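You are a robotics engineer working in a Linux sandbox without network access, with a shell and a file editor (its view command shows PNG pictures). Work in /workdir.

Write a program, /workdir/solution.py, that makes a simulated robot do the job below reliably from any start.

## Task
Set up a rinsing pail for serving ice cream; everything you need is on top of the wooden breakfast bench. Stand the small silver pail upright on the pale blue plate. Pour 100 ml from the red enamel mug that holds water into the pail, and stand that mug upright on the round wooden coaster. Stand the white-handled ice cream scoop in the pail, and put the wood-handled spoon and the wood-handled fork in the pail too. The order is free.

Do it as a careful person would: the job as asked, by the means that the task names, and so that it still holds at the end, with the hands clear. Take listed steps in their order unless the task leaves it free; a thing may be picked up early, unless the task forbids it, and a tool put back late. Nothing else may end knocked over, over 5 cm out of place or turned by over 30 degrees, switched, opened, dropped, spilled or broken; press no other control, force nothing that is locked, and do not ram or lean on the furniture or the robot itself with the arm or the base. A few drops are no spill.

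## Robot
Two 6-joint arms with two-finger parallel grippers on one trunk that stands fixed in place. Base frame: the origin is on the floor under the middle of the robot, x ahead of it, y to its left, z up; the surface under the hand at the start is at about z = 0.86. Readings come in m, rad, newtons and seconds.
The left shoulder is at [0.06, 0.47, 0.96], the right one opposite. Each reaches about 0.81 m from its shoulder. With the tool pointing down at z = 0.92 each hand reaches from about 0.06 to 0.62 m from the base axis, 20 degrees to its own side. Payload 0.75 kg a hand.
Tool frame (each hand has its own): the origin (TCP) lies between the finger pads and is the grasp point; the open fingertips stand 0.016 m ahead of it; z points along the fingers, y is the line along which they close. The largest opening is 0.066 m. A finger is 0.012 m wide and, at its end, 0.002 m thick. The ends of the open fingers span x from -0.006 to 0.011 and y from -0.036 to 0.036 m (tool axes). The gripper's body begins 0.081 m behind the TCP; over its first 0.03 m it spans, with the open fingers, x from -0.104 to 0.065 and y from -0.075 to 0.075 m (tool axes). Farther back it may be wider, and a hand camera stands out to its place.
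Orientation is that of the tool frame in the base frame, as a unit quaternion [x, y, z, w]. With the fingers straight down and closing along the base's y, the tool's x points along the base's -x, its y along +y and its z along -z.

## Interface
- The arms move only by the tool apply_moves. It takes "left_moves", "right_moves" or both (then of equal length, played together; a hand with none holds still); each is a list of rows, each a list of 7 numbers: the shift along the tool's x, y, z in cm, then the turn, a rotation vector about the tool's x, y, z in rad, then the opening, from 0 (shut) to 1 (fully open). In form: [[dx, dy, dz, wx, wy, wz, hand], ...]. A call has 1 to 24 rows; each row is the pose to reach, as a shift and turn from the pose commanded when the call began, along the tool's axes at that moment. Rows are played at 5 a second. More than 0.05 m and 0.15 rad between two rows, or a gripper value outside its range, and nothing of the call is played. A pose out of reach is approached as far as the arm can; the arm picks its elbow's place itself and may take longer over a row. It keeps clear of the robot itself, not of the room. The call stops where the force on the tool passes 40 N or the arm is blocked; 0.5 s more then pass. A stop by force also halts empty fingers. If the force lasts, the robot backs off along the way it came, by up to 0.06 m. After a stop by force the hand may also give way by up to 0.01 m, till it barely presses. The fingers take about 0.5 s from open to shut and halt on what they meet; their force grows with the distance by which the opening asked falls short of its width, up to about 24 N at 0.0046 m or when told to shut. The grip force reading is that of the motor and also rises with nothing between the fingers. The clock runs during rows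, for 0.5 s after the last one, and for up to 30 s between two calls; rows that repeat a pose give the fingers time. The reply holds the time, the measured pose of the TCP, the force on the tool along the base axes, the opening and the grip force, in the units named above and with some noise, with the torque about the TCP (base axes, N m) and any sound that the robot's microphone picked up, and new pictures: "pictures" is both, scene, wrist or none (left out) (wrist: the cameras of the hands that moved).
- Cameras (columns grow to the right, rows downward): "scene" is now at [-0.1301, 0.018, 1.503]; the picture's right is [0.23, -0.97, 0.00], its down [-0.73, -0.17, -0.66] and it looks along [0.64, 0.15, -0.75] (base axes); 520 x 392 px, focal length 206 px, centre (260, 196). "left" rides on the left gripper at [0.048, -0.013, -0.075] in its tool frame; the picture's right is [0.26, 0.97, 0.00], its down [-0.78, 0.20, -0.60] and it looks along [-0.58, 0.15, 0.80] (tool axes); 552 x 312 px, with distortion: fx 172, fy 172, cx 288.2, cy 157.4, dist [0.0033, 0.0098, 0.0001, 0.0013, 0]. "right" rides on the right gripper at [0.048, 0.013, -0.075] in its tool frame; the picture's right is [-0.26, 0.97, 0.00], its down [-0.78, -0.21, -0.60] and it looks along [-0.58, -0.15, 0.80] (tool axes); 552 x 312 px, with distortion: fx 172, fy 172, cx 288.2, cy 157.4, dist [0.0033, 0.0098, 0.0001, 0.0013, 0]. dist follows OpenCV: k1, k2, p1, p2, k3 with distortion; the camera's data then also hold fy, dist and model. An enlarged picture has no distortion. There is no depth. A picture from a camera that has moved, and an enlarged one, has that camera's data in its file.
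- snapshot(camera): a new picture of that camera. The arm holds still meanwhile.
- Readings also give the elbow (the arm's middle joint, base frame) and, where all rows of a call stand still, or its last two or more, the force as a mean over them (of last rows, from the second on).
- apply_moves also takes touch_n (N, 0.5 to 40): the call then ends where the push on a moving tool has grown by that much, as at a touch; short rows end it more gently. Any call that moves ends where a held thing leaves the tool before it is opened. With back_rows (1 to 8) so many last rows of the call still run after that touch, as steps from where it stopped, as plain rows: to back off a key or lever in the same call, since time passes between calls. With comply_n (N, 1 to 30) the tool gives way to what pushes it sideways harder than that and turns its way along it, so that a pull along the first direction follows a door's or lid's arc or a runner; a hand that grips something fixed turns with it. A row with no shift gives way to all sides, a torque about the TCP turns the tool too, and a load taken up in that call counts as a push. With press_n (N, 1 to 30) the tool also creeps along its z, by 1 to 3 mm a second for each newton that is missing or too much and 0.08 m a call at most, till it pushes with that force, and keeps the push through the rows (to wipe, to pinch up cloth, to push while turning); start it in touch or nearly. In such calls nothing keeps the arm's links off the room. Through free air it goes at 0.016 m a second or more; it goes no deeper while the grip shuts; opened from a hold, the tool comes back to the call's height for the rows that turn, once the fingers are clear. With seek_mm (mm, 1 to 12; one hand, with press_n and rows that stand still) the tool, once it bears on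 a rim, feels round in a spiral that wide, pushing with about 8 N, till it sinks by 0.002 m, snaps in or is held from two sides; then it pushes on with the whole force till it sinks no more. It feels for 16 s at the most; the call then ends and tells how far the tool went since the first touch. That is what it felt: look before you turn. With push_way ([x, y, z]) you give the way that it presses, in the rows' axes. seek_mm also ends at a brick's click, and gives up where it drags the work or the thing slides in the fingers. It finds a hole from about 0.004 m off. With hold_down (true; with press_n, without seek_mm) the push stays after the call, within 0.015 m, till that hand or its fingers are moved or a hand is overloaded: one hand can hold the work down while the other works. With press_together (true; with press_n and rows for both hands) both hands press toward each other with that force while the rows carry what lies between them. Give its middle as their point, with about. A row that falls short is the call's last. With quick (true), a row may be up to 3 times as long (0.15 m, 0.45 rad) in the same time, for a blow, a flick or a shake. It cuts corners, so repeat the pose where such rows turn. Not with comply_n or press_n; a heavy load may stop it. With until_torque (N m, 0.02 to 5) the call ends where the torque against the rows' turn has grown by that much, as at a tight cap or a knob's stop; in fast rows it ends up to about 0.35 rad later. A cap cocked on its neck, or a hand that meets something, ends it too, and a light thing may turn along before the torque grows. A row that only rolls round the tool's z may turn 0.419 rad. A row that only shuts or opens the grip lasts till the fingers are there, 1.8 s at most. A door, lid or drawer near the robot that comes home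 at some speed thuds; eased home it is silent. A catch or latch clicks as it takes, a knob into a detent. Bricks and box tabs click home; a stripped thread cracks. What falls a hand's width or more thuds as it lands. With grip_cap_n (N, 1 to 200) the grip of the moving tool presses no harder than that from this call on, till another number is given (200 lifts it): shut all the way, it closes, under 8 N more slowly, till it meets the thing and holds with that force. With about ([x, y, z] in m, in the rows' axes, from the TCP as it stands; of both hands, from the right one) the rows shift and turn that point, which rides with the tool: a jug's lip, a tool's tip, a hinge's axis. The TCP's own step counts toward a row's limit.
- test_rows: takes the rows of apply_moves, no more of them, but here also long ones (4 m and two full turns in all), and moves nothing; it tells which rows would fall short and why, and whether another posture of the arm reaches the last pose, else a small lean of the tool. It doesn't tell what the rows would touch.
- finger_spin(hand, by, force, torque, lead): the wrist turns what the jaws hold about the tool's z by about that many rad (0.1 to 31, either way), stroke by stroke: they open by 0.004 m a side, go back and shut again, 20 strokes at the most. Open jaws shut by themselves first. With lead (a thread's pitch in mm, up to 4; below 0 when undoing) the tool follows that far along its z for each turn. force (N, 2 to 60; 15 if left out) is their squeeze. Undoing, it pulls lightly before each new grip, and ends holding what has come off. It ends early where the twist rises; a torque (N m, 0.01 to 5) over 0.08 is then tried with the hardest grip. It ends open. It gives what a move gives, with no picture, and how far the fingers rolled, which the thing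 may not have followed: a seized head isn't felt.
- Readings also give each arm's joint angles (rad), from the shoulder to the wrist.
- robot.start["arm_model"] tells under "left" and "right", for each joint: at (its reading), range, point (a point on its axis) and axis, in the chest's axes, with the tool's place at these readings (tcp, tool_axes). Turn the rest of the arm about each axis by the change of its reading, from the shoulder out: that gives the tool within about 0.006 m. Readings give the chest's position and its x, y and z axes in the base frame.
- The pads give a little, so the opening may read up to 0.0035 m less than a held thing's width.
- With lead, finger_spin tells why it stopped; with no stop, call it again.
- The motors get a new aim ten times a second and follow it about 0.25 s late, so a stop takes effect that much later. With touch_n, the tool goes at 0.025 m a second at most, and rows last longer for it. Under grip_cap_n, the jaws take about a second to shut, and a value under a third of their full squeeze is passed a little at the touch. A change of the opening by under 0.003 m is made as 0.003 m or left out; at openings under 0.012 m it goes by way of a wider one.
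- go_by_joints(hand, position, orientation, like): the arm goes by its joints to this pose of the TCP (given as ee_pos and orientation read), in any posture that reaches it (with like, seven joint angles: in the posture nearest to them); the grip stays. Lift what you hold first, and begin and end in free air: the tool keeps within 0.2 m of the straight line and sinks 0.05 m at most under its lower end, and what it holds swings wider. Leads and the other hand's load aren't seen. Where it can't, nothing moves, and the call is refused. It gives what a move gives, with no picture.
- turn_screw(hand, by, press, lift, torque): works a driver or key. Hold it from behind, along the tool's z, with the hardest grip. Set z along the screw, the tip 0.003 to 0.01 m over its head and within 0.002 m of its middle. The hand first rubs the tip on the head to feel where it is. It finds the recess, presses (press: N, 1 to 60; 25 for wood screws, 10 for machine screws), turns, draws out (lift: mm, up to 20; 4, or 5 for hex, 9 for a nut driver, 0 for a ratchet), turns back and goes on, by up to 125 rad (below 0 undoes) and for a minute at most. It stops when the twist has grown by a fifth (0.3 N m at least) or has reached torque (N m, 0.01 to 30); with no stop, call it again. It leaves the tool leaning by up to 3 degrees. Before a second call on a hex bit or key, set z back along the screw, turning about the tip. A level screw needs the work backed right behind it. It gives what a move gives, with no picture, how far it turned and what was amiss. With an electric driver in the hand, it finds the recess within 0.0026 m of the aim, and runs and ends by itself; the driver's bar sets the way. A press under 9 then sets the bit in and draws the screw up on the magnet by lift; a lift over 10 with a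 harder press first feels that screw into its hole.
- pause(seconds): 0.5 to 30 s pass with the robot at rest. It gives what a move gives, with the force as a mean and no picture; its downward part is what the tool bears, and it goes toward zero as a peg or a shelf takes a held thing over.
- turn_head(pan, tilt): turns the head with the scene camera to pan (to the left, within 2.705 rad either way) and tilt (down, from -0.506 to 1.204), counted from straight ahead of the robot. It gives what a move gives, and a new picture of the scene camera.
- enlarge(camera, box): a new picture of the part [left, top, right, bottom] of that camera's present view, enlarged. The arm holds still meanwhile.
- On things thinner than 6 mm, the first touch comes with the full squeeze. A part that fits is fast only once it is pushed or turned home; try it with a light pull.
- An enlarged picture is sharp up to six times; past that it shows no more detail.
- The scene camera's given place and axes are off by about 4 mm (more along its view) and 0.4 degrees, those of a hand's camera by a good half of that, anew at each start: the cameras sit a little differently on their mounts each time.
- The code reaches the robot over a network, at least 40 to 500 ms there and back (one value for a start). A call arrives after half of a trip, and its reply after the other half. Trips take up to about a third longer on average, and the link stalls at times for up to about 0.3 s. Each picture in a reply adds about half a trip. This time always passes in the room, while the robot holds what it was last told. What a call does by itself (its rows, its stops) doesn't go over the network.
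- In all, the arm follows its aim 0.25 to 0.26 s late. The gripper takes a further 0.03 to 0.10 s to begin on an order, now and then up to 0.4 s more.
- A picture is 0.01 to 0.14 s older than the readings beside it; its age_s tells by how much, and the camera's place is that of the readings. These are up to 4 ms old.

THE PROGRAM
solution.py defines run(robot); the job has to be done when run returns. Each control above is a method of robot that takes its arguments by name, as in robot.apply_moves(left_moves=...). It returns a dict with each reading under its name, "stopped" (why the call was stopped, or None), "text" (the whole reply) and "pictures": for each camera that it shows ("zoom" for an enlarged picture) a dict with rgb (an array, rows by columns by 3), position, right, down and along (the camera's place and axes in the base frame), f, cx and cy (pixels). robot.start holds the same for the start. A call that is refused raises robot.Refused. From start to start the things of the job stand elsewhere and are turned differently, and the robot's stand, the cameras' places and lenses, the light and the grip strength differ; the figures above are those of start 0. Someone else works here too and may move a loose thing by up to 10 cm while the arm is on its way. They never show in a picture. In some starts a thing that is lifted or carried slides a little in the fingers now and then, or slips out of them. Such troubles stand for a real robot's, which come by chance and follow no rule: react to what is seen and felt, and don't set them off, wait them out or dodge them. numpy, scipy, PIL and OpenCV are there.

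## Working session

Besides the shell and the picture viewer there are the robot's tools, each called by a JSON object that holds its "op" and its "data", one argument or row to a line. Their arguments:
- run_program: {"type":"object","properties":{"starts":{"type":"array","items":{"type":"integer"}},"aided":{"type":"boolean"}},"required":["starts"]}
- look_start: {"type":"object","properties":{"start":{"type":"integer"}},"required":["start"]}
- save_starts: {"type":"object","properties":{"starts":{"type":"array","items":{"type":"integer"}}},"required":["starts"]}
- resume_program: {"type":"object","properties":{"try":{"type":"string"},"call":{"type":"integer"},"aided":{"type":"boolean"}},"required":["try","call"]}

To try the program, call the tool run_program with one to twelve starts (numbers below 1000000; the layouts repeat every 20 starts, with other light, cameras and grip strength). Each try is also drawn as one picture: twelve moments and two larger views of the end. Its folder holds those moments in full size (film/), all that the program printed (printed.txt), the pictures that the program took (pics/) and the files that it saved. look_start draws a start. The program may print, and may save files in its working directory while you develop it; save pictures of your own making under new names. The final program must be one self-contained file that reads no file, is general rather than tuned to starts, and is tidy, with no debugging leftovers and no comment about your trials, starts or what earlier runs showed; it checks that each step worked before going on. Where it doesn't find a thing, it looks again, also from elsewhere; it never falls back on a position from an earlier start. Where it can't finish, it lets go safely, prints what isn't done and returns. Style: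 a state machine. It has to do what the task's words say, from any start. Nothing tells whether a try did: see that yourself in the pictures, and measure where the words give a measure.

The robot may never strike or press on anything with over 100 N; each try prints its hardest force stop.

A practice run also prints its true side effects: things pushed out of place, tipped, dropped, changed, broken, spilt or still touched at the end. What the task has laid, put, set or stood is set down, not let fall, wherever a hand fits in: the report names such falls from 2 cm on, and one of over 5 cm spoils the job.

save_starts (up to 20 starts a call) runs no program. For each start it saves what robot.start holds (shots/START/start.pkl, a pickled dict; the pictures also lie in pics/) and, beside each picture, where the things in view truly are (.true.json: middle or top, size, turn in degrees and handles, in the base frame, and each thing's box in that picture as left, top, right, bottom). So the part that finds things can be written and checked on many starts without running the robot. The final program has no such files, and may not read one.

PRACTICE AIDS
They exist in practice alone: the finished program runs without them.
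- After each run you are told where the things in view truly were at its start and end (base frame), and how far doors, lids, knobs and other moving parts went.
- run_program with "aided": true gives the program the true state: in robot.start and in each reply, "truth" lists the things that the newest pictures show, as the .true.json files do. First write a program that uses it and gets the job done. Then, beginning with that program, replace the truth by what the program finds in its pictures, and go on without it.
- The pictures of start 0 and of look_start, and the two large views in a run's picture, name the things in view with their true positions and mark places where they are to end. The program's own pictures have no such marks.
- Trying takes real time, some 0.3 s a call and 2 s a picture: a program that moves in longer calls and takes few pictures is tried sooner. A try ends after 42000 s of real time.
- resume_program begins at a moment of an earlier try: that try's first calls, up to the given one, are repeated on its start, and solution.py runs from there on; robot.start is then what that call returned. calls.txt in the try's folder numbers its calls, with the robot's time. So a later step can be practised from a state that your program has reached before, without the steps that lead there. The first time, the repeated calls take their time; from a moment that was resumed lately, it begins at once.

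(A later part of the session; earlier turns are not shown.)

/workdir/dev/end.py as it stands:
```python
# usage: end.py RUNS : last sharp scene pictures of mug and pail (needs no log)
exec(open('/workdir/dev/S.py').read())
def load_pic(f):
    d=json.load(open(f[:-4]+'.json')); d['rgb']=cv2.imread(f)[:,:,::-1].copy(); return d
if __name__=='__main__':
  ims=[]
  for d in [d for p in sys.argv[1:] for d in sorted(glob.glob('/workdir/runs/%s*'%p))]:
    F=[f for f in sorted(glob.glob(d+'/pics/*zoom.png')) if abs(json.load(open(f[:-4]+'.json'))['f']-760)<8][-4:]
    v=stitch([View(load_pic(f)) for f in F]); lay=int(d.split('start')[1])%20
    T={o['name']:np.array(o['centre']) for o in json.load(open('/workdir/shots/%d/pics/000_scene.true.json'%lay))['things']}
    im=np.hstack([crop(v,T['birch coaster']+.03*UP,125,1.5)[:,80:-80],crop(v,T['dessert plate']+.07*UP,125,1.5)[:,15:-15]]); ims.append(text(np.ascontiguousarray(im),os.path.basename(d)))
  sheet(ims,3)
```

View /tmp/b.png

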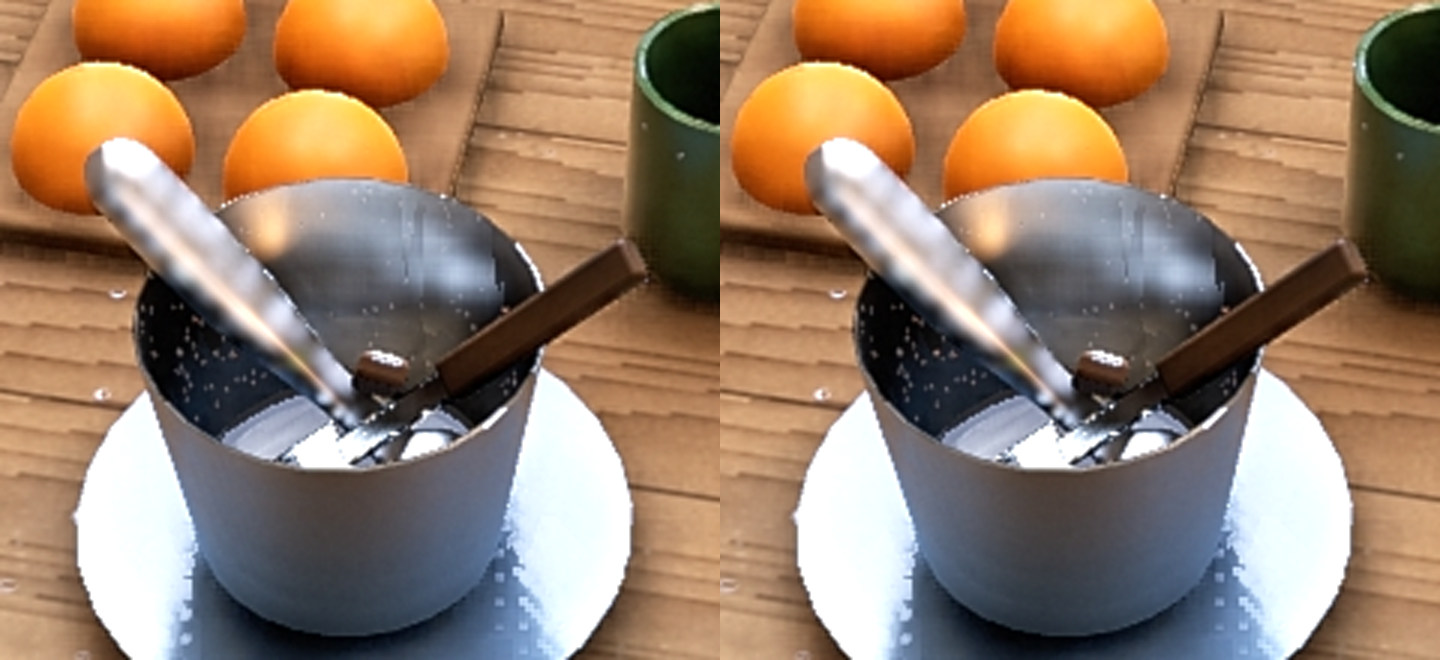

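{"op": "run_program", "data": {
  "starts": [2070,2071,2072,2073,2074,2075,2076,2077,2078,2079]
}}

```text
start 2070: the program ran to its end; ended at 474 s after 238 calls; force stops 0; side effects: none; picture: runs/054_start2070/film.png
truly, at the start (base frame, m): ice pail middle [0.38, -0.03, 0.91], turned 90.0 degrees; dessert plate middle [0.34, 0.15, 0.866], turned 90.0 degrees; enamel camping mug middle [0.373, 0.321, 0.897], turned -94.0 degrees; birch coaster middle [0.39, 0.503, 0.864], turned -84.0 degrees; ice cream scoop middle [0.286, 0.413, 0.873], turned 87.0 degrees; wood-handled spoon middle [0.243, -0.103, 0.864], turned 58.0 degrees; wood-handled fork middle [0.295, -0.185, 0.864], turned -101.0 degrees; enamel water jug middle [0.523, -0.43, 0.945], turned -150.0 degrees; halved orange middle [0.508, 0.205, 0.892], turned 170.0 degrees; halved orange middle [0.508, 0.295, 0.892], turned -150.0 degrees; batter jug middle [0.533, -0.668, 0.92], turned -110.0 degrees; stoneware mug middle [0.511, 0.025, 0.905], turned -120.0 degrees; small cutting board middle [0.55, 0.25, 0.867], turned 90.0 degrees; ground coffee jar middle [0.52, -0.23, 0.903], turned -90.0 degrees; halved orange middle [0.593, 0.205, 0.892], turned 90.0 degrees; walnut middle [0.488, 0.432, 0.881], turned 130.0 degrees
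truly, at the end (base frame, m): ice pail middle [0.334, 0.145, 0.923], turned 66.0 degrees; dessert plate middle [0.34, 0.15, 0.866], turned 90.0 degrees; enamel camping mug middle [0.402, 0.514, 0.906], turned 33.0 degrees; birch coaster middle [0.39, 0.503, 0.864], turned -84.0 degrees; ice cream scoop middle [0.355, 0.167, 0.949], turned -99.0 degrees; wood-handled spoon middle [0.326, 0.133, 0.937], turned -159.0 degrees; wood-handled fork middle [0.338, 0.119, 0.943], turned -150.0 degrees
truly, parts that move: waffle iron switch turns from 0 (shut) to 50 (open) degrees: -0 at the start, -0 to -0 on the way, -0 at the end; breakfast bench third top drawer slides from 0 (shut) to 710 (open) mm: 0 at the start, 0 to 0 on the way, 0 at the end
The rinsing pail is set up, with about 99 ml of water.

start 2071: the program ran to its end; ended at 557 s after 295 calls; force stops 0; side effects: none; picture: runs/054_start2071/film.png
truly, at the start (base frame, m): ice pail middle [0.48, -0.08, 0.91], turned 90.0 degrees; dessert plate middle [0.44, 0.1, 0.866], turned 90.0 degrees; enamel camping mug middle [0.48, 0.298, 0.897], turned 90.0 degrees; birch coaster middle [0.481, 0.459, 0.864], turned -13.0 degrees; ice cream scoop middle [0.343, 0.361, 0.873], turned 103.0 degrees; wood-handled spoon middle [0.459, -0.212, 0.864], turned 87.0 degrees; wood-handled fork middle [0.386, -0.145, 0.864], turned 90.0 degrees; enamel water jug middle [0.623, -0.48, 0.945], turned -150.0 degrees; halved orange middle [0.608, 0.155, 0.892], turned 170.0 degrees; halved orange middle [0.608, 0.245, 0.892], turned -150.0 degrees; walnut middle [0.588, 0.382, 0.881], turned 130.0 degrees
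truly, at the end (base frame, m): ice pail middle [0.438, 0.101, 0.923], turned 89.0 degrees; dessert plate middle [0.44, 0.1, 0.866], turned 90.0 degrees; enamel camping mug middle [0.469, 0.472, 0.906], turned 120.0 degrees; birch coaster middle [0.481, 0.459, 0.864], turned -13.0 degrees; ice cream scoop middle [0.455, 0.117, 0.948], turned -115.0 degrees; wood-handled spoon middle [0.46, 0.092, 0.949], turned 114.0 degrees; wood-handled fork middle [0.427, 0.066, 0.951], turned -93.0 degrees
truly, parts that move: breakfast bench third top drawer slides from 0 (shut) to 710 (open) mm: 0 at the start, 0 to 0 on the way, 0 at the end
The rinsing pail is set up, with about 102 ml of water.

start 2072: the program ran to its end; ended at 444 s after 247 calls; force stops 0; side effects: none; picture: runs/054_start2072/film.png
truly, at the start (base frame, m): ice pail middle [0.48, -0.08, 0.91], turned 90.0 degrees; dessert plate middle [0.44, 0.1, 0.866], turned 90.0 degrees; enamel camping mug middle [0.465, 0.284, 0.897], turned -167.0 degrees; birch coaster middle [0.45, 0.44, 0.864], turned 60.0 degrees; ice cream scoop middle [0.33, 0.369, 0.873], turned 100.0 degrees; wood-handled spoon middle [0.339, -0.097, 0.864], turned 128.0 degrees; wood-handled fork middle [0.377, -0.262, 0.864], turned -110.0 degrees; enamel water jug middle [0.623, -0.48, 0.945], turned -150.0 degrees; halved orange middle [0.608, 0.155, 0.892], turned 170.0 degrees
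truly, at the end (base frame, m): ice pail middle [0.452, 0.101, 0.923], turned 133.0 degrees; dessert plate middle [0.44, 0.1, 0.866], turned 90.0 degrees; enamel camping mug middle [0.461, 0.45, 0.906], turned 38.0 degrees; birch coaster middle [0.45, 0.44, 0.864], turned 60.0 degrees; ice cream scoop middle [0.477, 0.122, 0.95], turned -101.0 degrees; wood-handled spoon middle [0.457, 0.095, 0.942], turned 85.0 degrees; wood-handled fork middle [0.47, 0.085, 0.942], turned -149.0 degrees
truly, parts that move: breakfast bench third top drawer slides from 0 (shut) to 710 (open) mm: 0 at the start, 0 to 0 on the way, 0 at the end; breakfast bench second top drawer slides from 0 (shut) to 710 (open) mm: 0 at the start, 0 to 0 on the way, 0 at the end; coffee mill crank turns from 0 (shut) to 360 (open) degrees: 0 at the start, 0 to 0 on the way, 0 at the end
The rinsing pail is set up, with about 104 ml of water.

start 2073: the program ran to its end; ended at 491 s after 260 calls; force stops 0; side effects: none; picture: runs/054_start2073/film.png
truly, at the start (base frame, m): ice pail middle [0.38, -0.03, 0.91], turned 90.0 degrees; dessert plate middle [0.34, 0.15, 0.866], turned 90.0 degrees; enamel camping mug middle [0.37, 0.373, 0.897], turned 128.0 degrees; birch coaster middle [0.374, 0.524, 0.864], turned -155.0 degrees; ice cream scoop middle [0.238, 0.39, 0.873], turned -99.0 degrees; wood-handled spoon middle [0.29, -0.249, 0.864], turned 57.0 degrees; wood-handled fork middle [0.288, -0.128, 0.864], turned 91.0 degrees; enamel water jug middle [0.523, -0.43, 0.945], turned -150.0 degrees; halved orange middle [0.508, 0.295, 0.892], turned -150.0 degrees; halved orange middle [0.508, 0.205, 0.892], turned 170.0 degrees; walnut middle [0.488,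 0.432, 0.881], turned 130.0 degrees; walnut middle [0.518, 0.416, 0.881], turned -20.0 degrees; small cutting board middle [0.55, 0.25, 0.867], turned 90.0 degrees; batter jug middle [0.533, -0.668, 0.92], turned -110.0 degrees; walnut middle [0.516, 0.451, 0.881], turned 80.0 degrees; halved orange middle [0.593, 0.295, 0.892], turned 130.0 degrees
truly, at the end (base frame, m): ice pail middle [0.335, 0.143, 0.923], turned 69.0 degrees; dessert plate middle [0.34, 0.15, 0.866], turned 90.0 degrees; enamel camping mug middle [0.356, 0.513, 0.906], turned -144.0 degrees; birch coaster middle [0.374, 0.524, 0.864], turned -155.0 degrees; ice cream scoop middle [0.353, 0.163, 0.949], turned -98.0 degrees; wood-handled spoon middle [0.325, 0.134, 0.939], turned -165.0 degrees; wood-handled fork middle [0.333, 0.117, 0.944], turned -161.0 degrees
truly, parts that move: breakfast bench third top drawer slides from 0 (shut) to 710 (open) mm: 0 at the start, 0 to 0 on the way, 0 at the end; coffee mill crank turns from 0 (shut) to 360 (open) degrees: 0 at the start, 0 to 0 on the way, 0 at the end
Setback in approach: the fork has been moved
The rinsing pail is set up, with about 103 ml of water.

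start 2074: the program ran to its end; ended at 701 s after 398 calls; force stops 0; side effects: none; picture: runs/054_start2074/film.png
truly, at the start (base frame, m): ice pail middle [0.38, -0.08, 0.91], turned 90.0 degrees; dessert plate middle [0.34, 0.1, 0.866], turned 90.0 degrees; enamel camping mug middle [0.38, 0.298, 0.897], turned 90.0 degrees; birch coaster middle [0.38, 0.392, 0.864], turned 90.0 degrees; ice cream scoop middle [0.264, 0.35, 0.873], turned -111.0 degrees; wood-handled spoon middle [0.34, -0.236, 0.864], turned 67.0 degrees; wood-handled fork middle [0.286, -0.145, 0.864], turned 90.0 degrees; enamel water jug middle [0.523, -0.48, 0.945], turned -150.0 degrees; halved orange middle [0.508, 0.155, 0.892], turned 170.0 degrees; halved orange middle [0.508, 0.245, 0.892], turned -150.0 degrees; ground coffee jar middle [0.52, -0.28, 0.903], turned -90.0 degrees; stoneware mug middle [0.511, -0.025, 0.905], turned -120.0 degrees; batter jug middle [0.533, -0.718, 0.92], turned -110.0 degrees; small cutting board middle [0.55, 0.2, 0.867], turned 90.0 degrees; halved orange middle [0.593, 0.155, 0.892], turned 90.0 degrees; walnut middle [0.488, 0.382, 0.881], turned 130.0 degrees
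truly, at the end (base frame, m): ice pail middle [0.342, 0.098, 0.923], turned 83.0 degrees; dessert plate middle [0.34, 0.1, 0.866], turned 90.0 degrees; enamel camping mug middle [0.355, 0.385, 0.906], turned -165.0 degrees; birch coaster middle [0.38, 0.392, 0.864], turned 90.0 degrees; ice cream scoop middle [0.371, 0.116, 0.951], turned -105.0 degrees; wood-handled spoon middle [0.333, 0.116, 0.936], turned 136.0 degrees; wood-handled fork middle [0.36, 0.087, 0.943], turned 47.0 degrees
truly, parts that move: coffee mill crank turns from 0 (shut) to 360 (open) degrees: 0 at the start, 0 to 0 on the way, 0 at the end; coffee brewer switch turns from 0 (shut) to 50 (open) degrees: -0 at the start, -0 to -0 on the way, -0 at the end; waffle iron switch turns from 0 (shut) to 50 (open) degrees: -0 at the start, -0 to -0 on the way, -0 at the end; breakfast bench third top drawer slides from 0 (shut) to 710 (open) mm: 0 at the start, 0 to 0 on the way, 0 at the end
Setback in take: stopped in row 5 (left hand): the held thing left the tool; the commanded pose is now the measured one
Setback in approach: the scoop has been moved
Setback in carry: stopped in row 11 (left hand): the held thing left the tool; the commanded pose is now the measured one
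Setback in take: the fingers have missed the scoop
Setback in carry: stopped in row 7 (right hand): the held thing left the tool; the commanded pose is now the measured one
The rinsing pail is set up, with about 98 ml of water.

start 2075: the program ran to its end; ended at 439 s after 245 calls; force stops 0; side effects: none; picture: runs/054_start2075/film.png
truly, at the start (base frame, m): ice pail middle [0.38, -0.03, 0.91], turned 90.0 degrees; dessert plate middle [0.34, 0.15, 0.866], turned 90.0 degrees; enamel camping mug middle [0.38, 0.348, 0.897], turned 90.0 degrees; birch coaster middle [0.354, 0.466, 0.864], turned 95.0 degrees; ice cream scoop middle [0.26, 0.36, 0.873], turned 90.0 degrees; wood-handled spoon middle [0.312, -0.189, 0.864], turned 57.0 degrees; wood-handled fork middle [0.286, -0.095, 0.864], turned 90.0 degrees; enamel water jug middle [0.523, -0.43, 0.945], turned -150.0 degrees; halved orange middle [0.508, 0.295, 0.892], turned -150.0 degrees; halved orange middle [0.508, 0.205, 0.892], turned 170.0 degrees; walnut middle [0.488, 0.432, 0.881], turned 130.0 degrees; walnut middle [0.518, 0.416, 0.881], turned -20.0 degrees; small cutting board middle [0.55, 0.25, 0.867], turned 90.0 degrees; walnut middle [0.516, 0.451, 0.881], turned 80.0 degrees; batter jug middle [0.533, -0.668, 0.92], turned -110.0 degrees; halved orange middle [0.593, 0.295, 0.892], turned 130.0 degrees
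truly, at the end (base frame, m): ice pail middle [0.336, 0.152, 0.923], turned 70.0 degrees; dessert plate middle [0.34, 0.15, 0.866], turned 90.0 degrees; enamel camping mug middle [0.352, 0.483, 0.906], turned 90.0 degrees; birch coaster middle [0.354, 0.466, 0.864], turned 96.0 degrees; ice cream scoop middle [0.355, 0.173, 0.949], turned -93.0 degrees; wood-handled spoon middle [0.325, 0.146, 0.946], turned 47.0 degrees; wood-handled fork middle [0.332, 0.13, 0.942], turned 177.0 degrees
truly, parts that move: breakfast bench third top drawer slides from 0 (shut) to 710 (open) mm: 0 at the start, 0 to 0 on the way, 0 at the end; coffee mill crank turns from 0 (shut) to 360 (open) degrees: 0 at the start, 0 to 0 on the way, 0 at the end
The rinsing pail is set up, with about 103 ml of water.

start 2076: the program ran to its end; ended at 442 s after 238 calls; force stops 0; side effects: none; picture: runs/054_start2076/film.png
truly, at the start (base frame, m): ice pail middle [0.43, -0.03, 0.91], turned 90.0 degrees; dessert plate middle [0.39, 0.15, 0.866], turned 90.0 degrees; enamel camping mug middle [0.417, 0.364, 0.897], turned 4.0 degrees; birch coaster middle [0.394, 0.466, 0.864], turned -93.0 degrees; ice cream scoop middle [0.275, 0.378, 0.873], turned 83.0 degrees; wood-handled spoon middle [0.296, -0.246, 0.864], turned 73.0 degrees; wood-handled fork middle [0.332, -0.157, 0.864], turned -100.0 degrees; enamel water jug middle [0.573, -0.43, 0.945], turned -150.0 degrees; halved orange middle [0.558, 0.205, 0.892], turned 170.0 degrees; halved orange middle [0.558, 0.295, 0.892], turned -150.0 degrees; stoneware mug middle [0.561, 0.025, 0.905], turned -120.0 degrees; batter jug middle [0.583, -0.668, 0.92], turned -110.0 degrees; small cutting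 board middle [0.6, 0.25, 0.867], turned 90.0 degrees; walnut middle [0.538, 0.432, 0.881], turned 130.0 degrees; ground coffee jar middle [0.57, -0.23, 0.903], turned -90.0 degrees
truly, at the end (base frame, m): ice pail middle [0.389, 0.146, 0.923], turned 75.0 degrees; dessert plate middle [0.39, 0.15, 0.866], turned 90.0 degrees; enamel camping mug middle [0.409, 0.46, 0.906], turned -18.0 degrees; birch coaster middle [0.394, 0.466, 0.864], turned -93.0 degrees; ice cream scoop middle [0.397, 0.164, 0.948], turned -98.0 degrees; wood-handled spoon middle [0.375, 0.139, 0.936], turned 157.0 degrees; wood-handled fork middle [0.38, 0.114, 0.947], turned -167.0 degrees
truly, parts that move: waffle iron switch turns from 0 (shut) to 50 (open) degrees: -0 at the start, -0 to -0 on the way, -0 at the end; breakfast bench third top drawer slides from 0 (shut) to 710 (open) mm: 0 at the start, 0 to 0 on the way, 0 at the end; coffee brewer switch turns from 0 (shut) to 50 (open) degrees: -0 at the start, -0 to -0 on the way, -0 at the end; coffee mill crank turns from 0 (shut) to 360 (open) degrees: 0 at the start, 0 to 0 on the way, 0 at the end
The rinsing pail is set up, with about 96 ml of water.

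start 2077: the program ran to its end; ended at 506 s after 257 calls; force stops 0; side effects: none; picture: runs/054_start2077/film.png
truly, at the start (base frame, m): ice pail middle [0.43, 0.02, 0.91], turned 90.0 degrees; dessert plate middle [0.39, 0.2, 0.866], turned 90.0 degrees; enamel camping mug middle [0.431, 0.387, 0.897], turned 177.0 degrees; birch coaster middle [0.414, 0.542, 0.864], turned -2.0 degrees; ice cream scoop middle [0.298, 0.421, 0.873], turned 77.0 degrees; wood-handled spoon middle [0.296, -0.191, 0.864], turned -98.0 degrees; wood-handled fork middle [0.394, -0.102, 0.864], turned -89.0 degrees; enamel water jug middle [0.573, -0.38, 0.945], turned -150.0 degrees; batter jug middle [0.583, -0.618, 0.92], turned -110.0 degrees; halved orange middle [0.558, 0.255, 0.892], turned 170.0 degrees; halved orange middle [0.558, 0.345, 0.892], turned -150.0 degrees; stoneware mug middle [0.561, 0.075, 0.905], turned -120.0 degrees
truly, at the end (base frame, m): ice pail middle [0.381, 0.193, 0.923], turned 66.0 degrees; dessert plate middle [0.39, 0.2, 0.866], turned 90.0 degrees; enamel camping mug middle [0.403, 0.525, 0.906], turned -121.0 degrees; birch coaster middle [0.414, 0.542, 0.864], turned -2.0 degrees; ice cream scoop middle [0.399, 0.213, 0.948], turned -101.0 degrees; wood-handled spoon middle [0.365, 0.18, 0.938], turned -168.0 degrees; wood-handled fork middle [0.384, 0.169, 0.942], turned -160.0 degrees
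truly, parts that move: breakfast bench third top drawer slides from 0 (shut) to 710 (open) mm: 0 at the start, 0 to 0 on the way, 0 at the end; coffee brewer switch turns from 0 (shut) to 50 (open) degrees: -0 at the start, -0 to -0 on the way, -0 at the end
Setback in approach: the spoon has been moved
The rinsing pail is set up, with about 98 ml of water.

start 2078: the program ran to its end; ended at 464 s after 241 calls; force stops 0; side effects: none; picture: runs/054_start2078/film.png
truly, at the start (base frame, m): ice pail middle [0.43, -0.03, 0.91], turned 90.0 degrees; dessert plate middle [0.337, 0.158, 0.866], turned -93.0 degrees; enamel camping mug middle [0.43, 0.348, 0.897], turned 90.0 degrees; birch coaster middle [0.42, 0.495, 0.864], turned -31.0 degrees; ice cream scoop middle [0.31, 0.439, 0.873], turned 95.0 degrees; wood-handled spoon middle [0.371, -0.226, 0.864], turned 38.0 degrees; wood-handled fork middle [0.336, -0.095, 0.864], turned 90.0 degrees; enamel water jug middle [0.573, -0.43, 0.945], turned -150.0 degrees; halved orange middle [0.558, 0.205, 0.892], turned 170.0 degrees; halved orange middle [0.558, 0.295, 0.892], turned -150.0 degrees; batter jug middle [0.583, -0.668, 0.92], turned -110.0 degrees; stoneware mug middle [0.561, 0.025, 0.905], turned -120.0 degrees; small cutting board middle [0.6, 0.25, 0.867], turned 90.0 degrees; walnut middle [0.538, 0.432, 0.881], turned 130.0 degrees; ground coffee jar middle [0.57, -0.23, 0.903], turned -90.0 degrees
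truly, at the end (base frame, m): ice pail middle [0.343, 0.158, 0.923], turned 124.0 degrees; dessert plate middle [0.337, 0.158, 0.866], turned -93.0 degrees; enamel camping mug middle [0.417, 0.515, 0.906], turned 85.0 degrees; birch coaster middle [0.42, 0.495, 0.864], turned -32.0 degrees; ice cream scoop middle [0.368, 0.179, 0.951], turned -99.0 degrees; wood-handled spoon middle [0.341, 0.149, 0.943], turned 62.0 degrees; wood-handled fork middle [0.348, 0.138, 0.944], turned 12.0 degrees
truly, parts that move: breakfast bench third top drawer slides from 0 (shut) to 710 (open) mm: 0 at the start, 0 to 0 on the way, 0 at the end; coffee mill crank turns from 0 (shut) to 360 (open) degrees: 0 at the start, 0 to 0 on the way, 0 at the end
The rinsing pail is set up, with about 96 ml of water.

start 2079: the program ran to its end; ended at 499 s after 270 calls; force stops 0; side effects: none; picture: runs/054_start2079/film.png
truly, at the start (base frame, m): ice pail middle [0.43, -0.08, 0.91], turned 90.0 degrees; dessert plate middle [0.39, 0.1, 0.866], turned 90.0 degrees; enamel camping mug middle [0.422, 0.308, 0.897], turned 157.0 degrees; birch coaster middle [0.418, 0.443, 0.864], turned -169.0 degrees; ice cream scoop middle [0.303, 0.315, 0.873], turned -93.0 degrees; wood-handled spoon middle [0.262, -0.032, 0.864], turned -178.0 degrees; wood-handled fork middle [0.336, -0.145, 0.864], turned 90.0 degrees; enamel water jug middle [0.573, -0.48, 0.945], turned -150.0 degrees; halved orange middle [0.558, 0.155, 0.892], turned 170.0 degrees; halved orange middle [0.558, 0.245, 0.892], turned -150.0 degrees; ground coffee jar middle [0.57, -0.28, 0.903], turned -90.0 degrees; walnut middle [0.538, 0.382, 0.881], turned 130.0 degrees; small cutting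 board middle [0.6, 0.2, 0.867], turned 90.0 degrees; walnut middle [0.568, 0.366, 0.881], turned -20.0 degrees; stoneware mug middle [0.561, -0.025, 0.905], turned -120.0 degrees; batter jug middle [0.583, -0.718, 0.92], turned -110.0 degrees
truly, at the end (base frame, m): ice pail middle [0.404, 0.102, 0.923], turned 103.0 degrees; dessert plate middle [0.39, 0.1, 0.866], turned 90.0 degrees; enamel camping mug middle [0.399, 0.428, 0.906], turned -130.0 degrees; birch coaster middle [0.418, 0.443, 0.864], turned -169.0 degrees; ice cream scoop middle [0.426, 0.118, 0.948], turned -109.0 degrees; wood-handled spoon middle [0.383, 0.106, 0.935], turned -59.0 degrees; wood-handled fork middle [0.419, 0.082, 0.945], turned 48.0 degrees
truly, parts that move: breakfast bench third top drawer slides from 0 (shut) to 710 (open) mm: 0 at the start, 0 to 0 on the way, 0 at the end; coffee mill crank turns from 0 (shut) to 360 (open) degrees: 0 at the start, 0 to 0 on the way, 0 at the end; breakfast bench second top drawer slides from 0 (shut) to 710 (open) mm: 0 at the start, 0 to 0 on the way, 0 at the end
Setback in take: the fingers have missed the pail
The rinsing pail is set up, with about 96 ml of water.
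```

```bash
cd /workdir && OMP_NUM_THREADS=1 python3 dev/end.py 054; cp /tmp/a.png /tmp/end054.png; cmp solution.py runs/054_start2079/solution.py && echo same; grep -nE "print\(|open\(|pickle|import |#" solution.py | cut -c1-150; grep -c "held thing" runs/05[34]*/printed.txt | grep -v ":0"; tail -5 solution.py
```

```text
same
6:import collections
7:import copy
8:import functools
9:import itertools
10:import math
12:import cv2
13:import numpy as np
14:from scipy.optimize import least_squares
15:from scipy.spatial import cKDTree
16:from scipy.spatial.transform import Rotation
25:# ---------------------------------------------------------------- geometry
124:    EASY_ELBOW = 1.1  # in a straighter arm, the joints' friction reads as a great force
161:# ---------------------------------------------------------------- pictures
266:# ---------------------------------------------------------------- moving
413:# ---------------------------------------------------------------- looking and calibrating
584:# ---------------------------------------------------------------- matching shapes to pictures
662:# ---------------------------------------------------------------- the things of the job
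796:    EXTRA_TILT = 0.052  # water clings to the lip, and the wrist trails its aim
851:    AIRS = (0.012, 0.06, 0.15)  # how far over the pail's rim the handle may point when it is let go
1002:# ---------------------------------------------------------------- planning
1175:    SEATS = {"scoop": (1.0, 0.9), "fork": (5.2, 0.9)}  # side and skew that leave room for those that follow
1252:# ---------------------------------------------------------------- the job
1336:        self.filling = self.content = self.surplus = None  # ml in the mug: before pouring, now, and to stay in it
1346:                print("Setback in %s: %s" % (state.__name__, trouble))
1349:    # States
1466:            print("The %s swivels in the fingers and is taken anew." % thing.name)
1550:            print("Not done: %s." % "; ".join(undone))
1552:            print("The rinsing pail is set up, with about %.0f ml of water." % (self.filling - self.content))
1554:    # Checks and motions that the states share
runs/053_start2063/printed.txt:2
runs/053_start2065/printed.txt:1
runs/053_start2066/printed.txt:1
runs/054_start2074/printed.txt:3
        thing.pose = release @ self.errand.hold


def run(robot):
    Job(robot).run()
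```

View /tmp/end054.png

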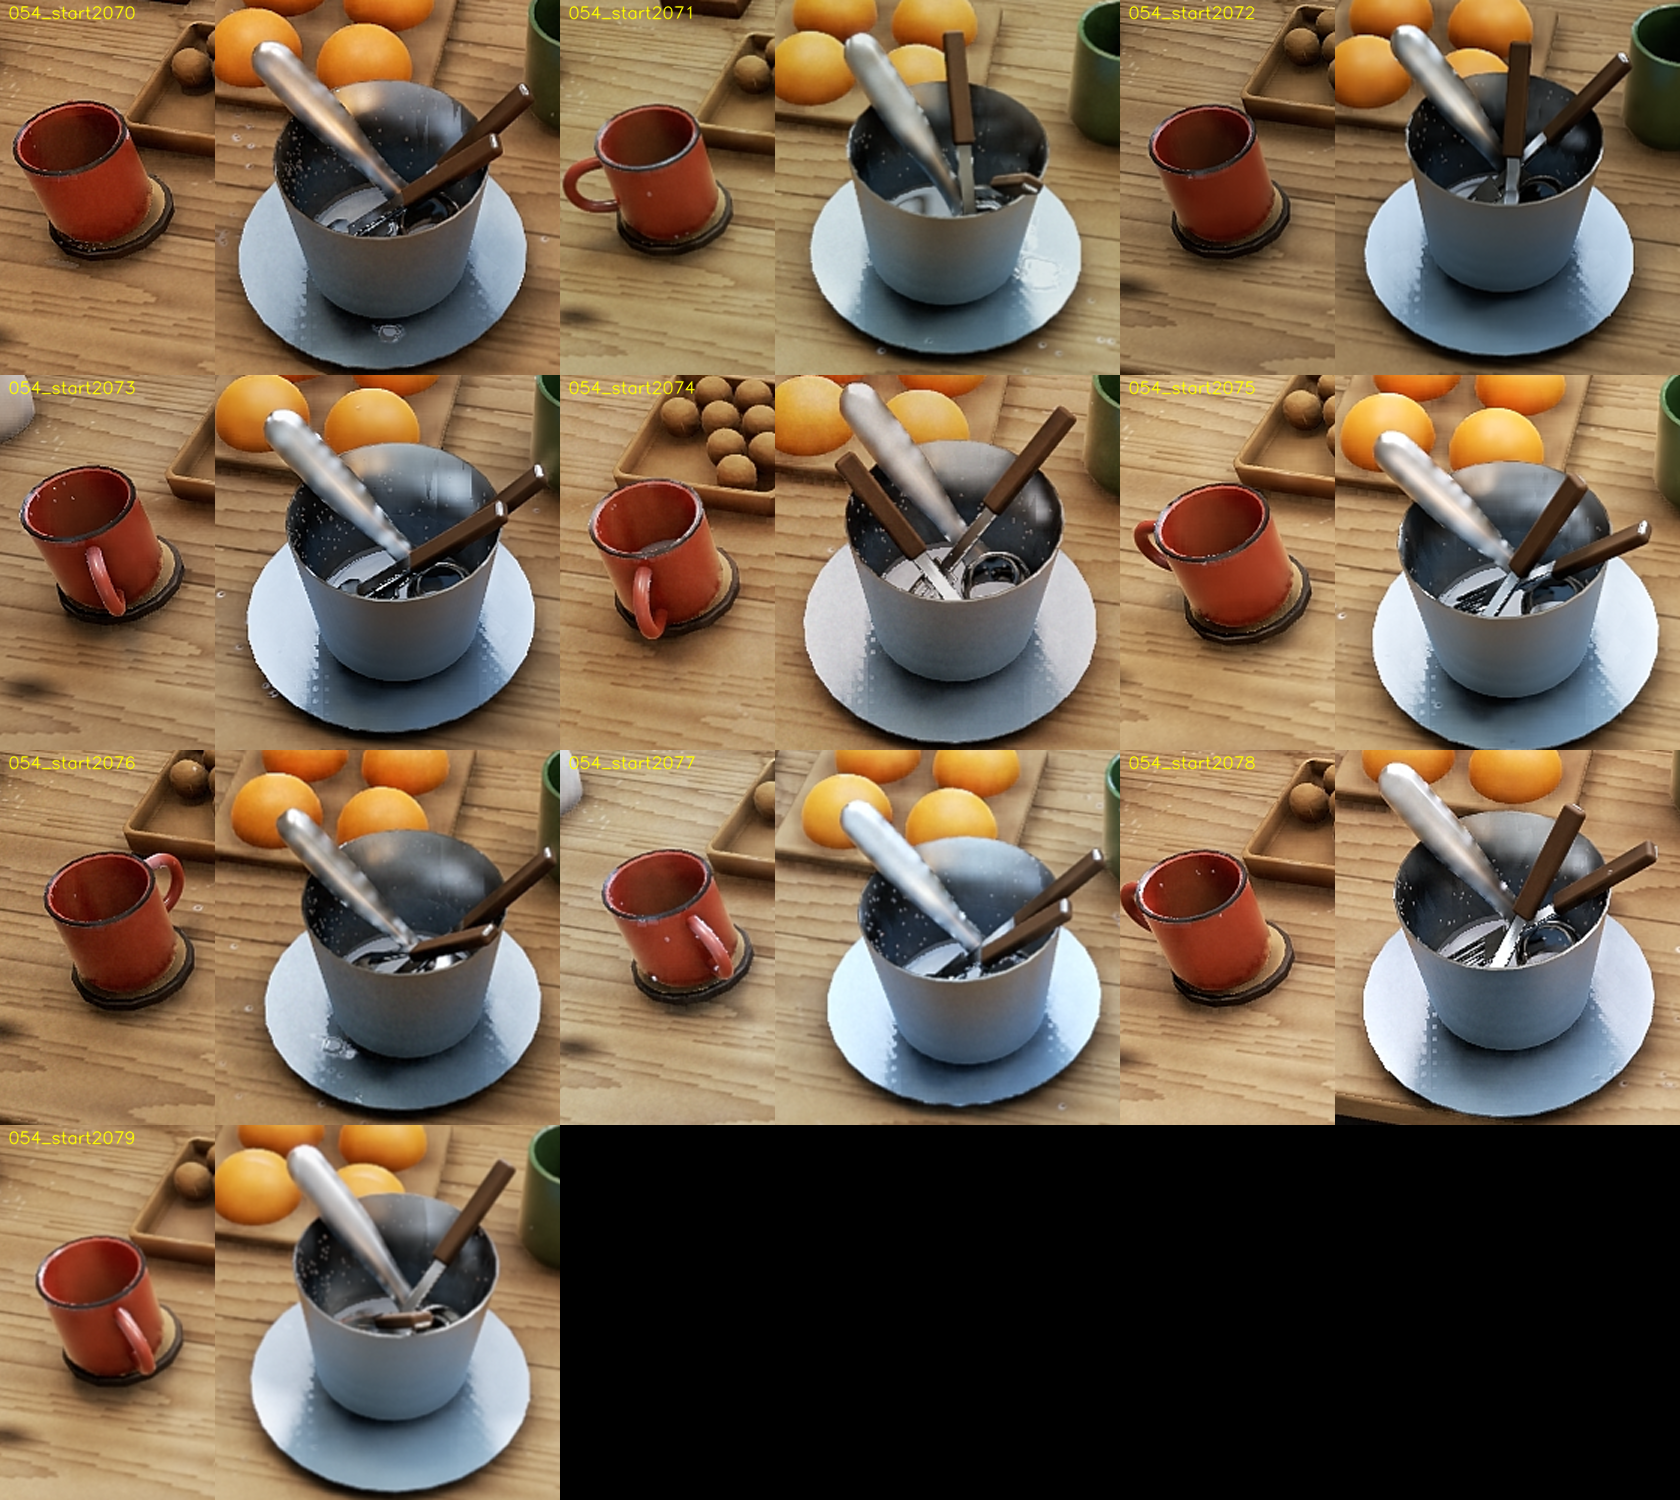

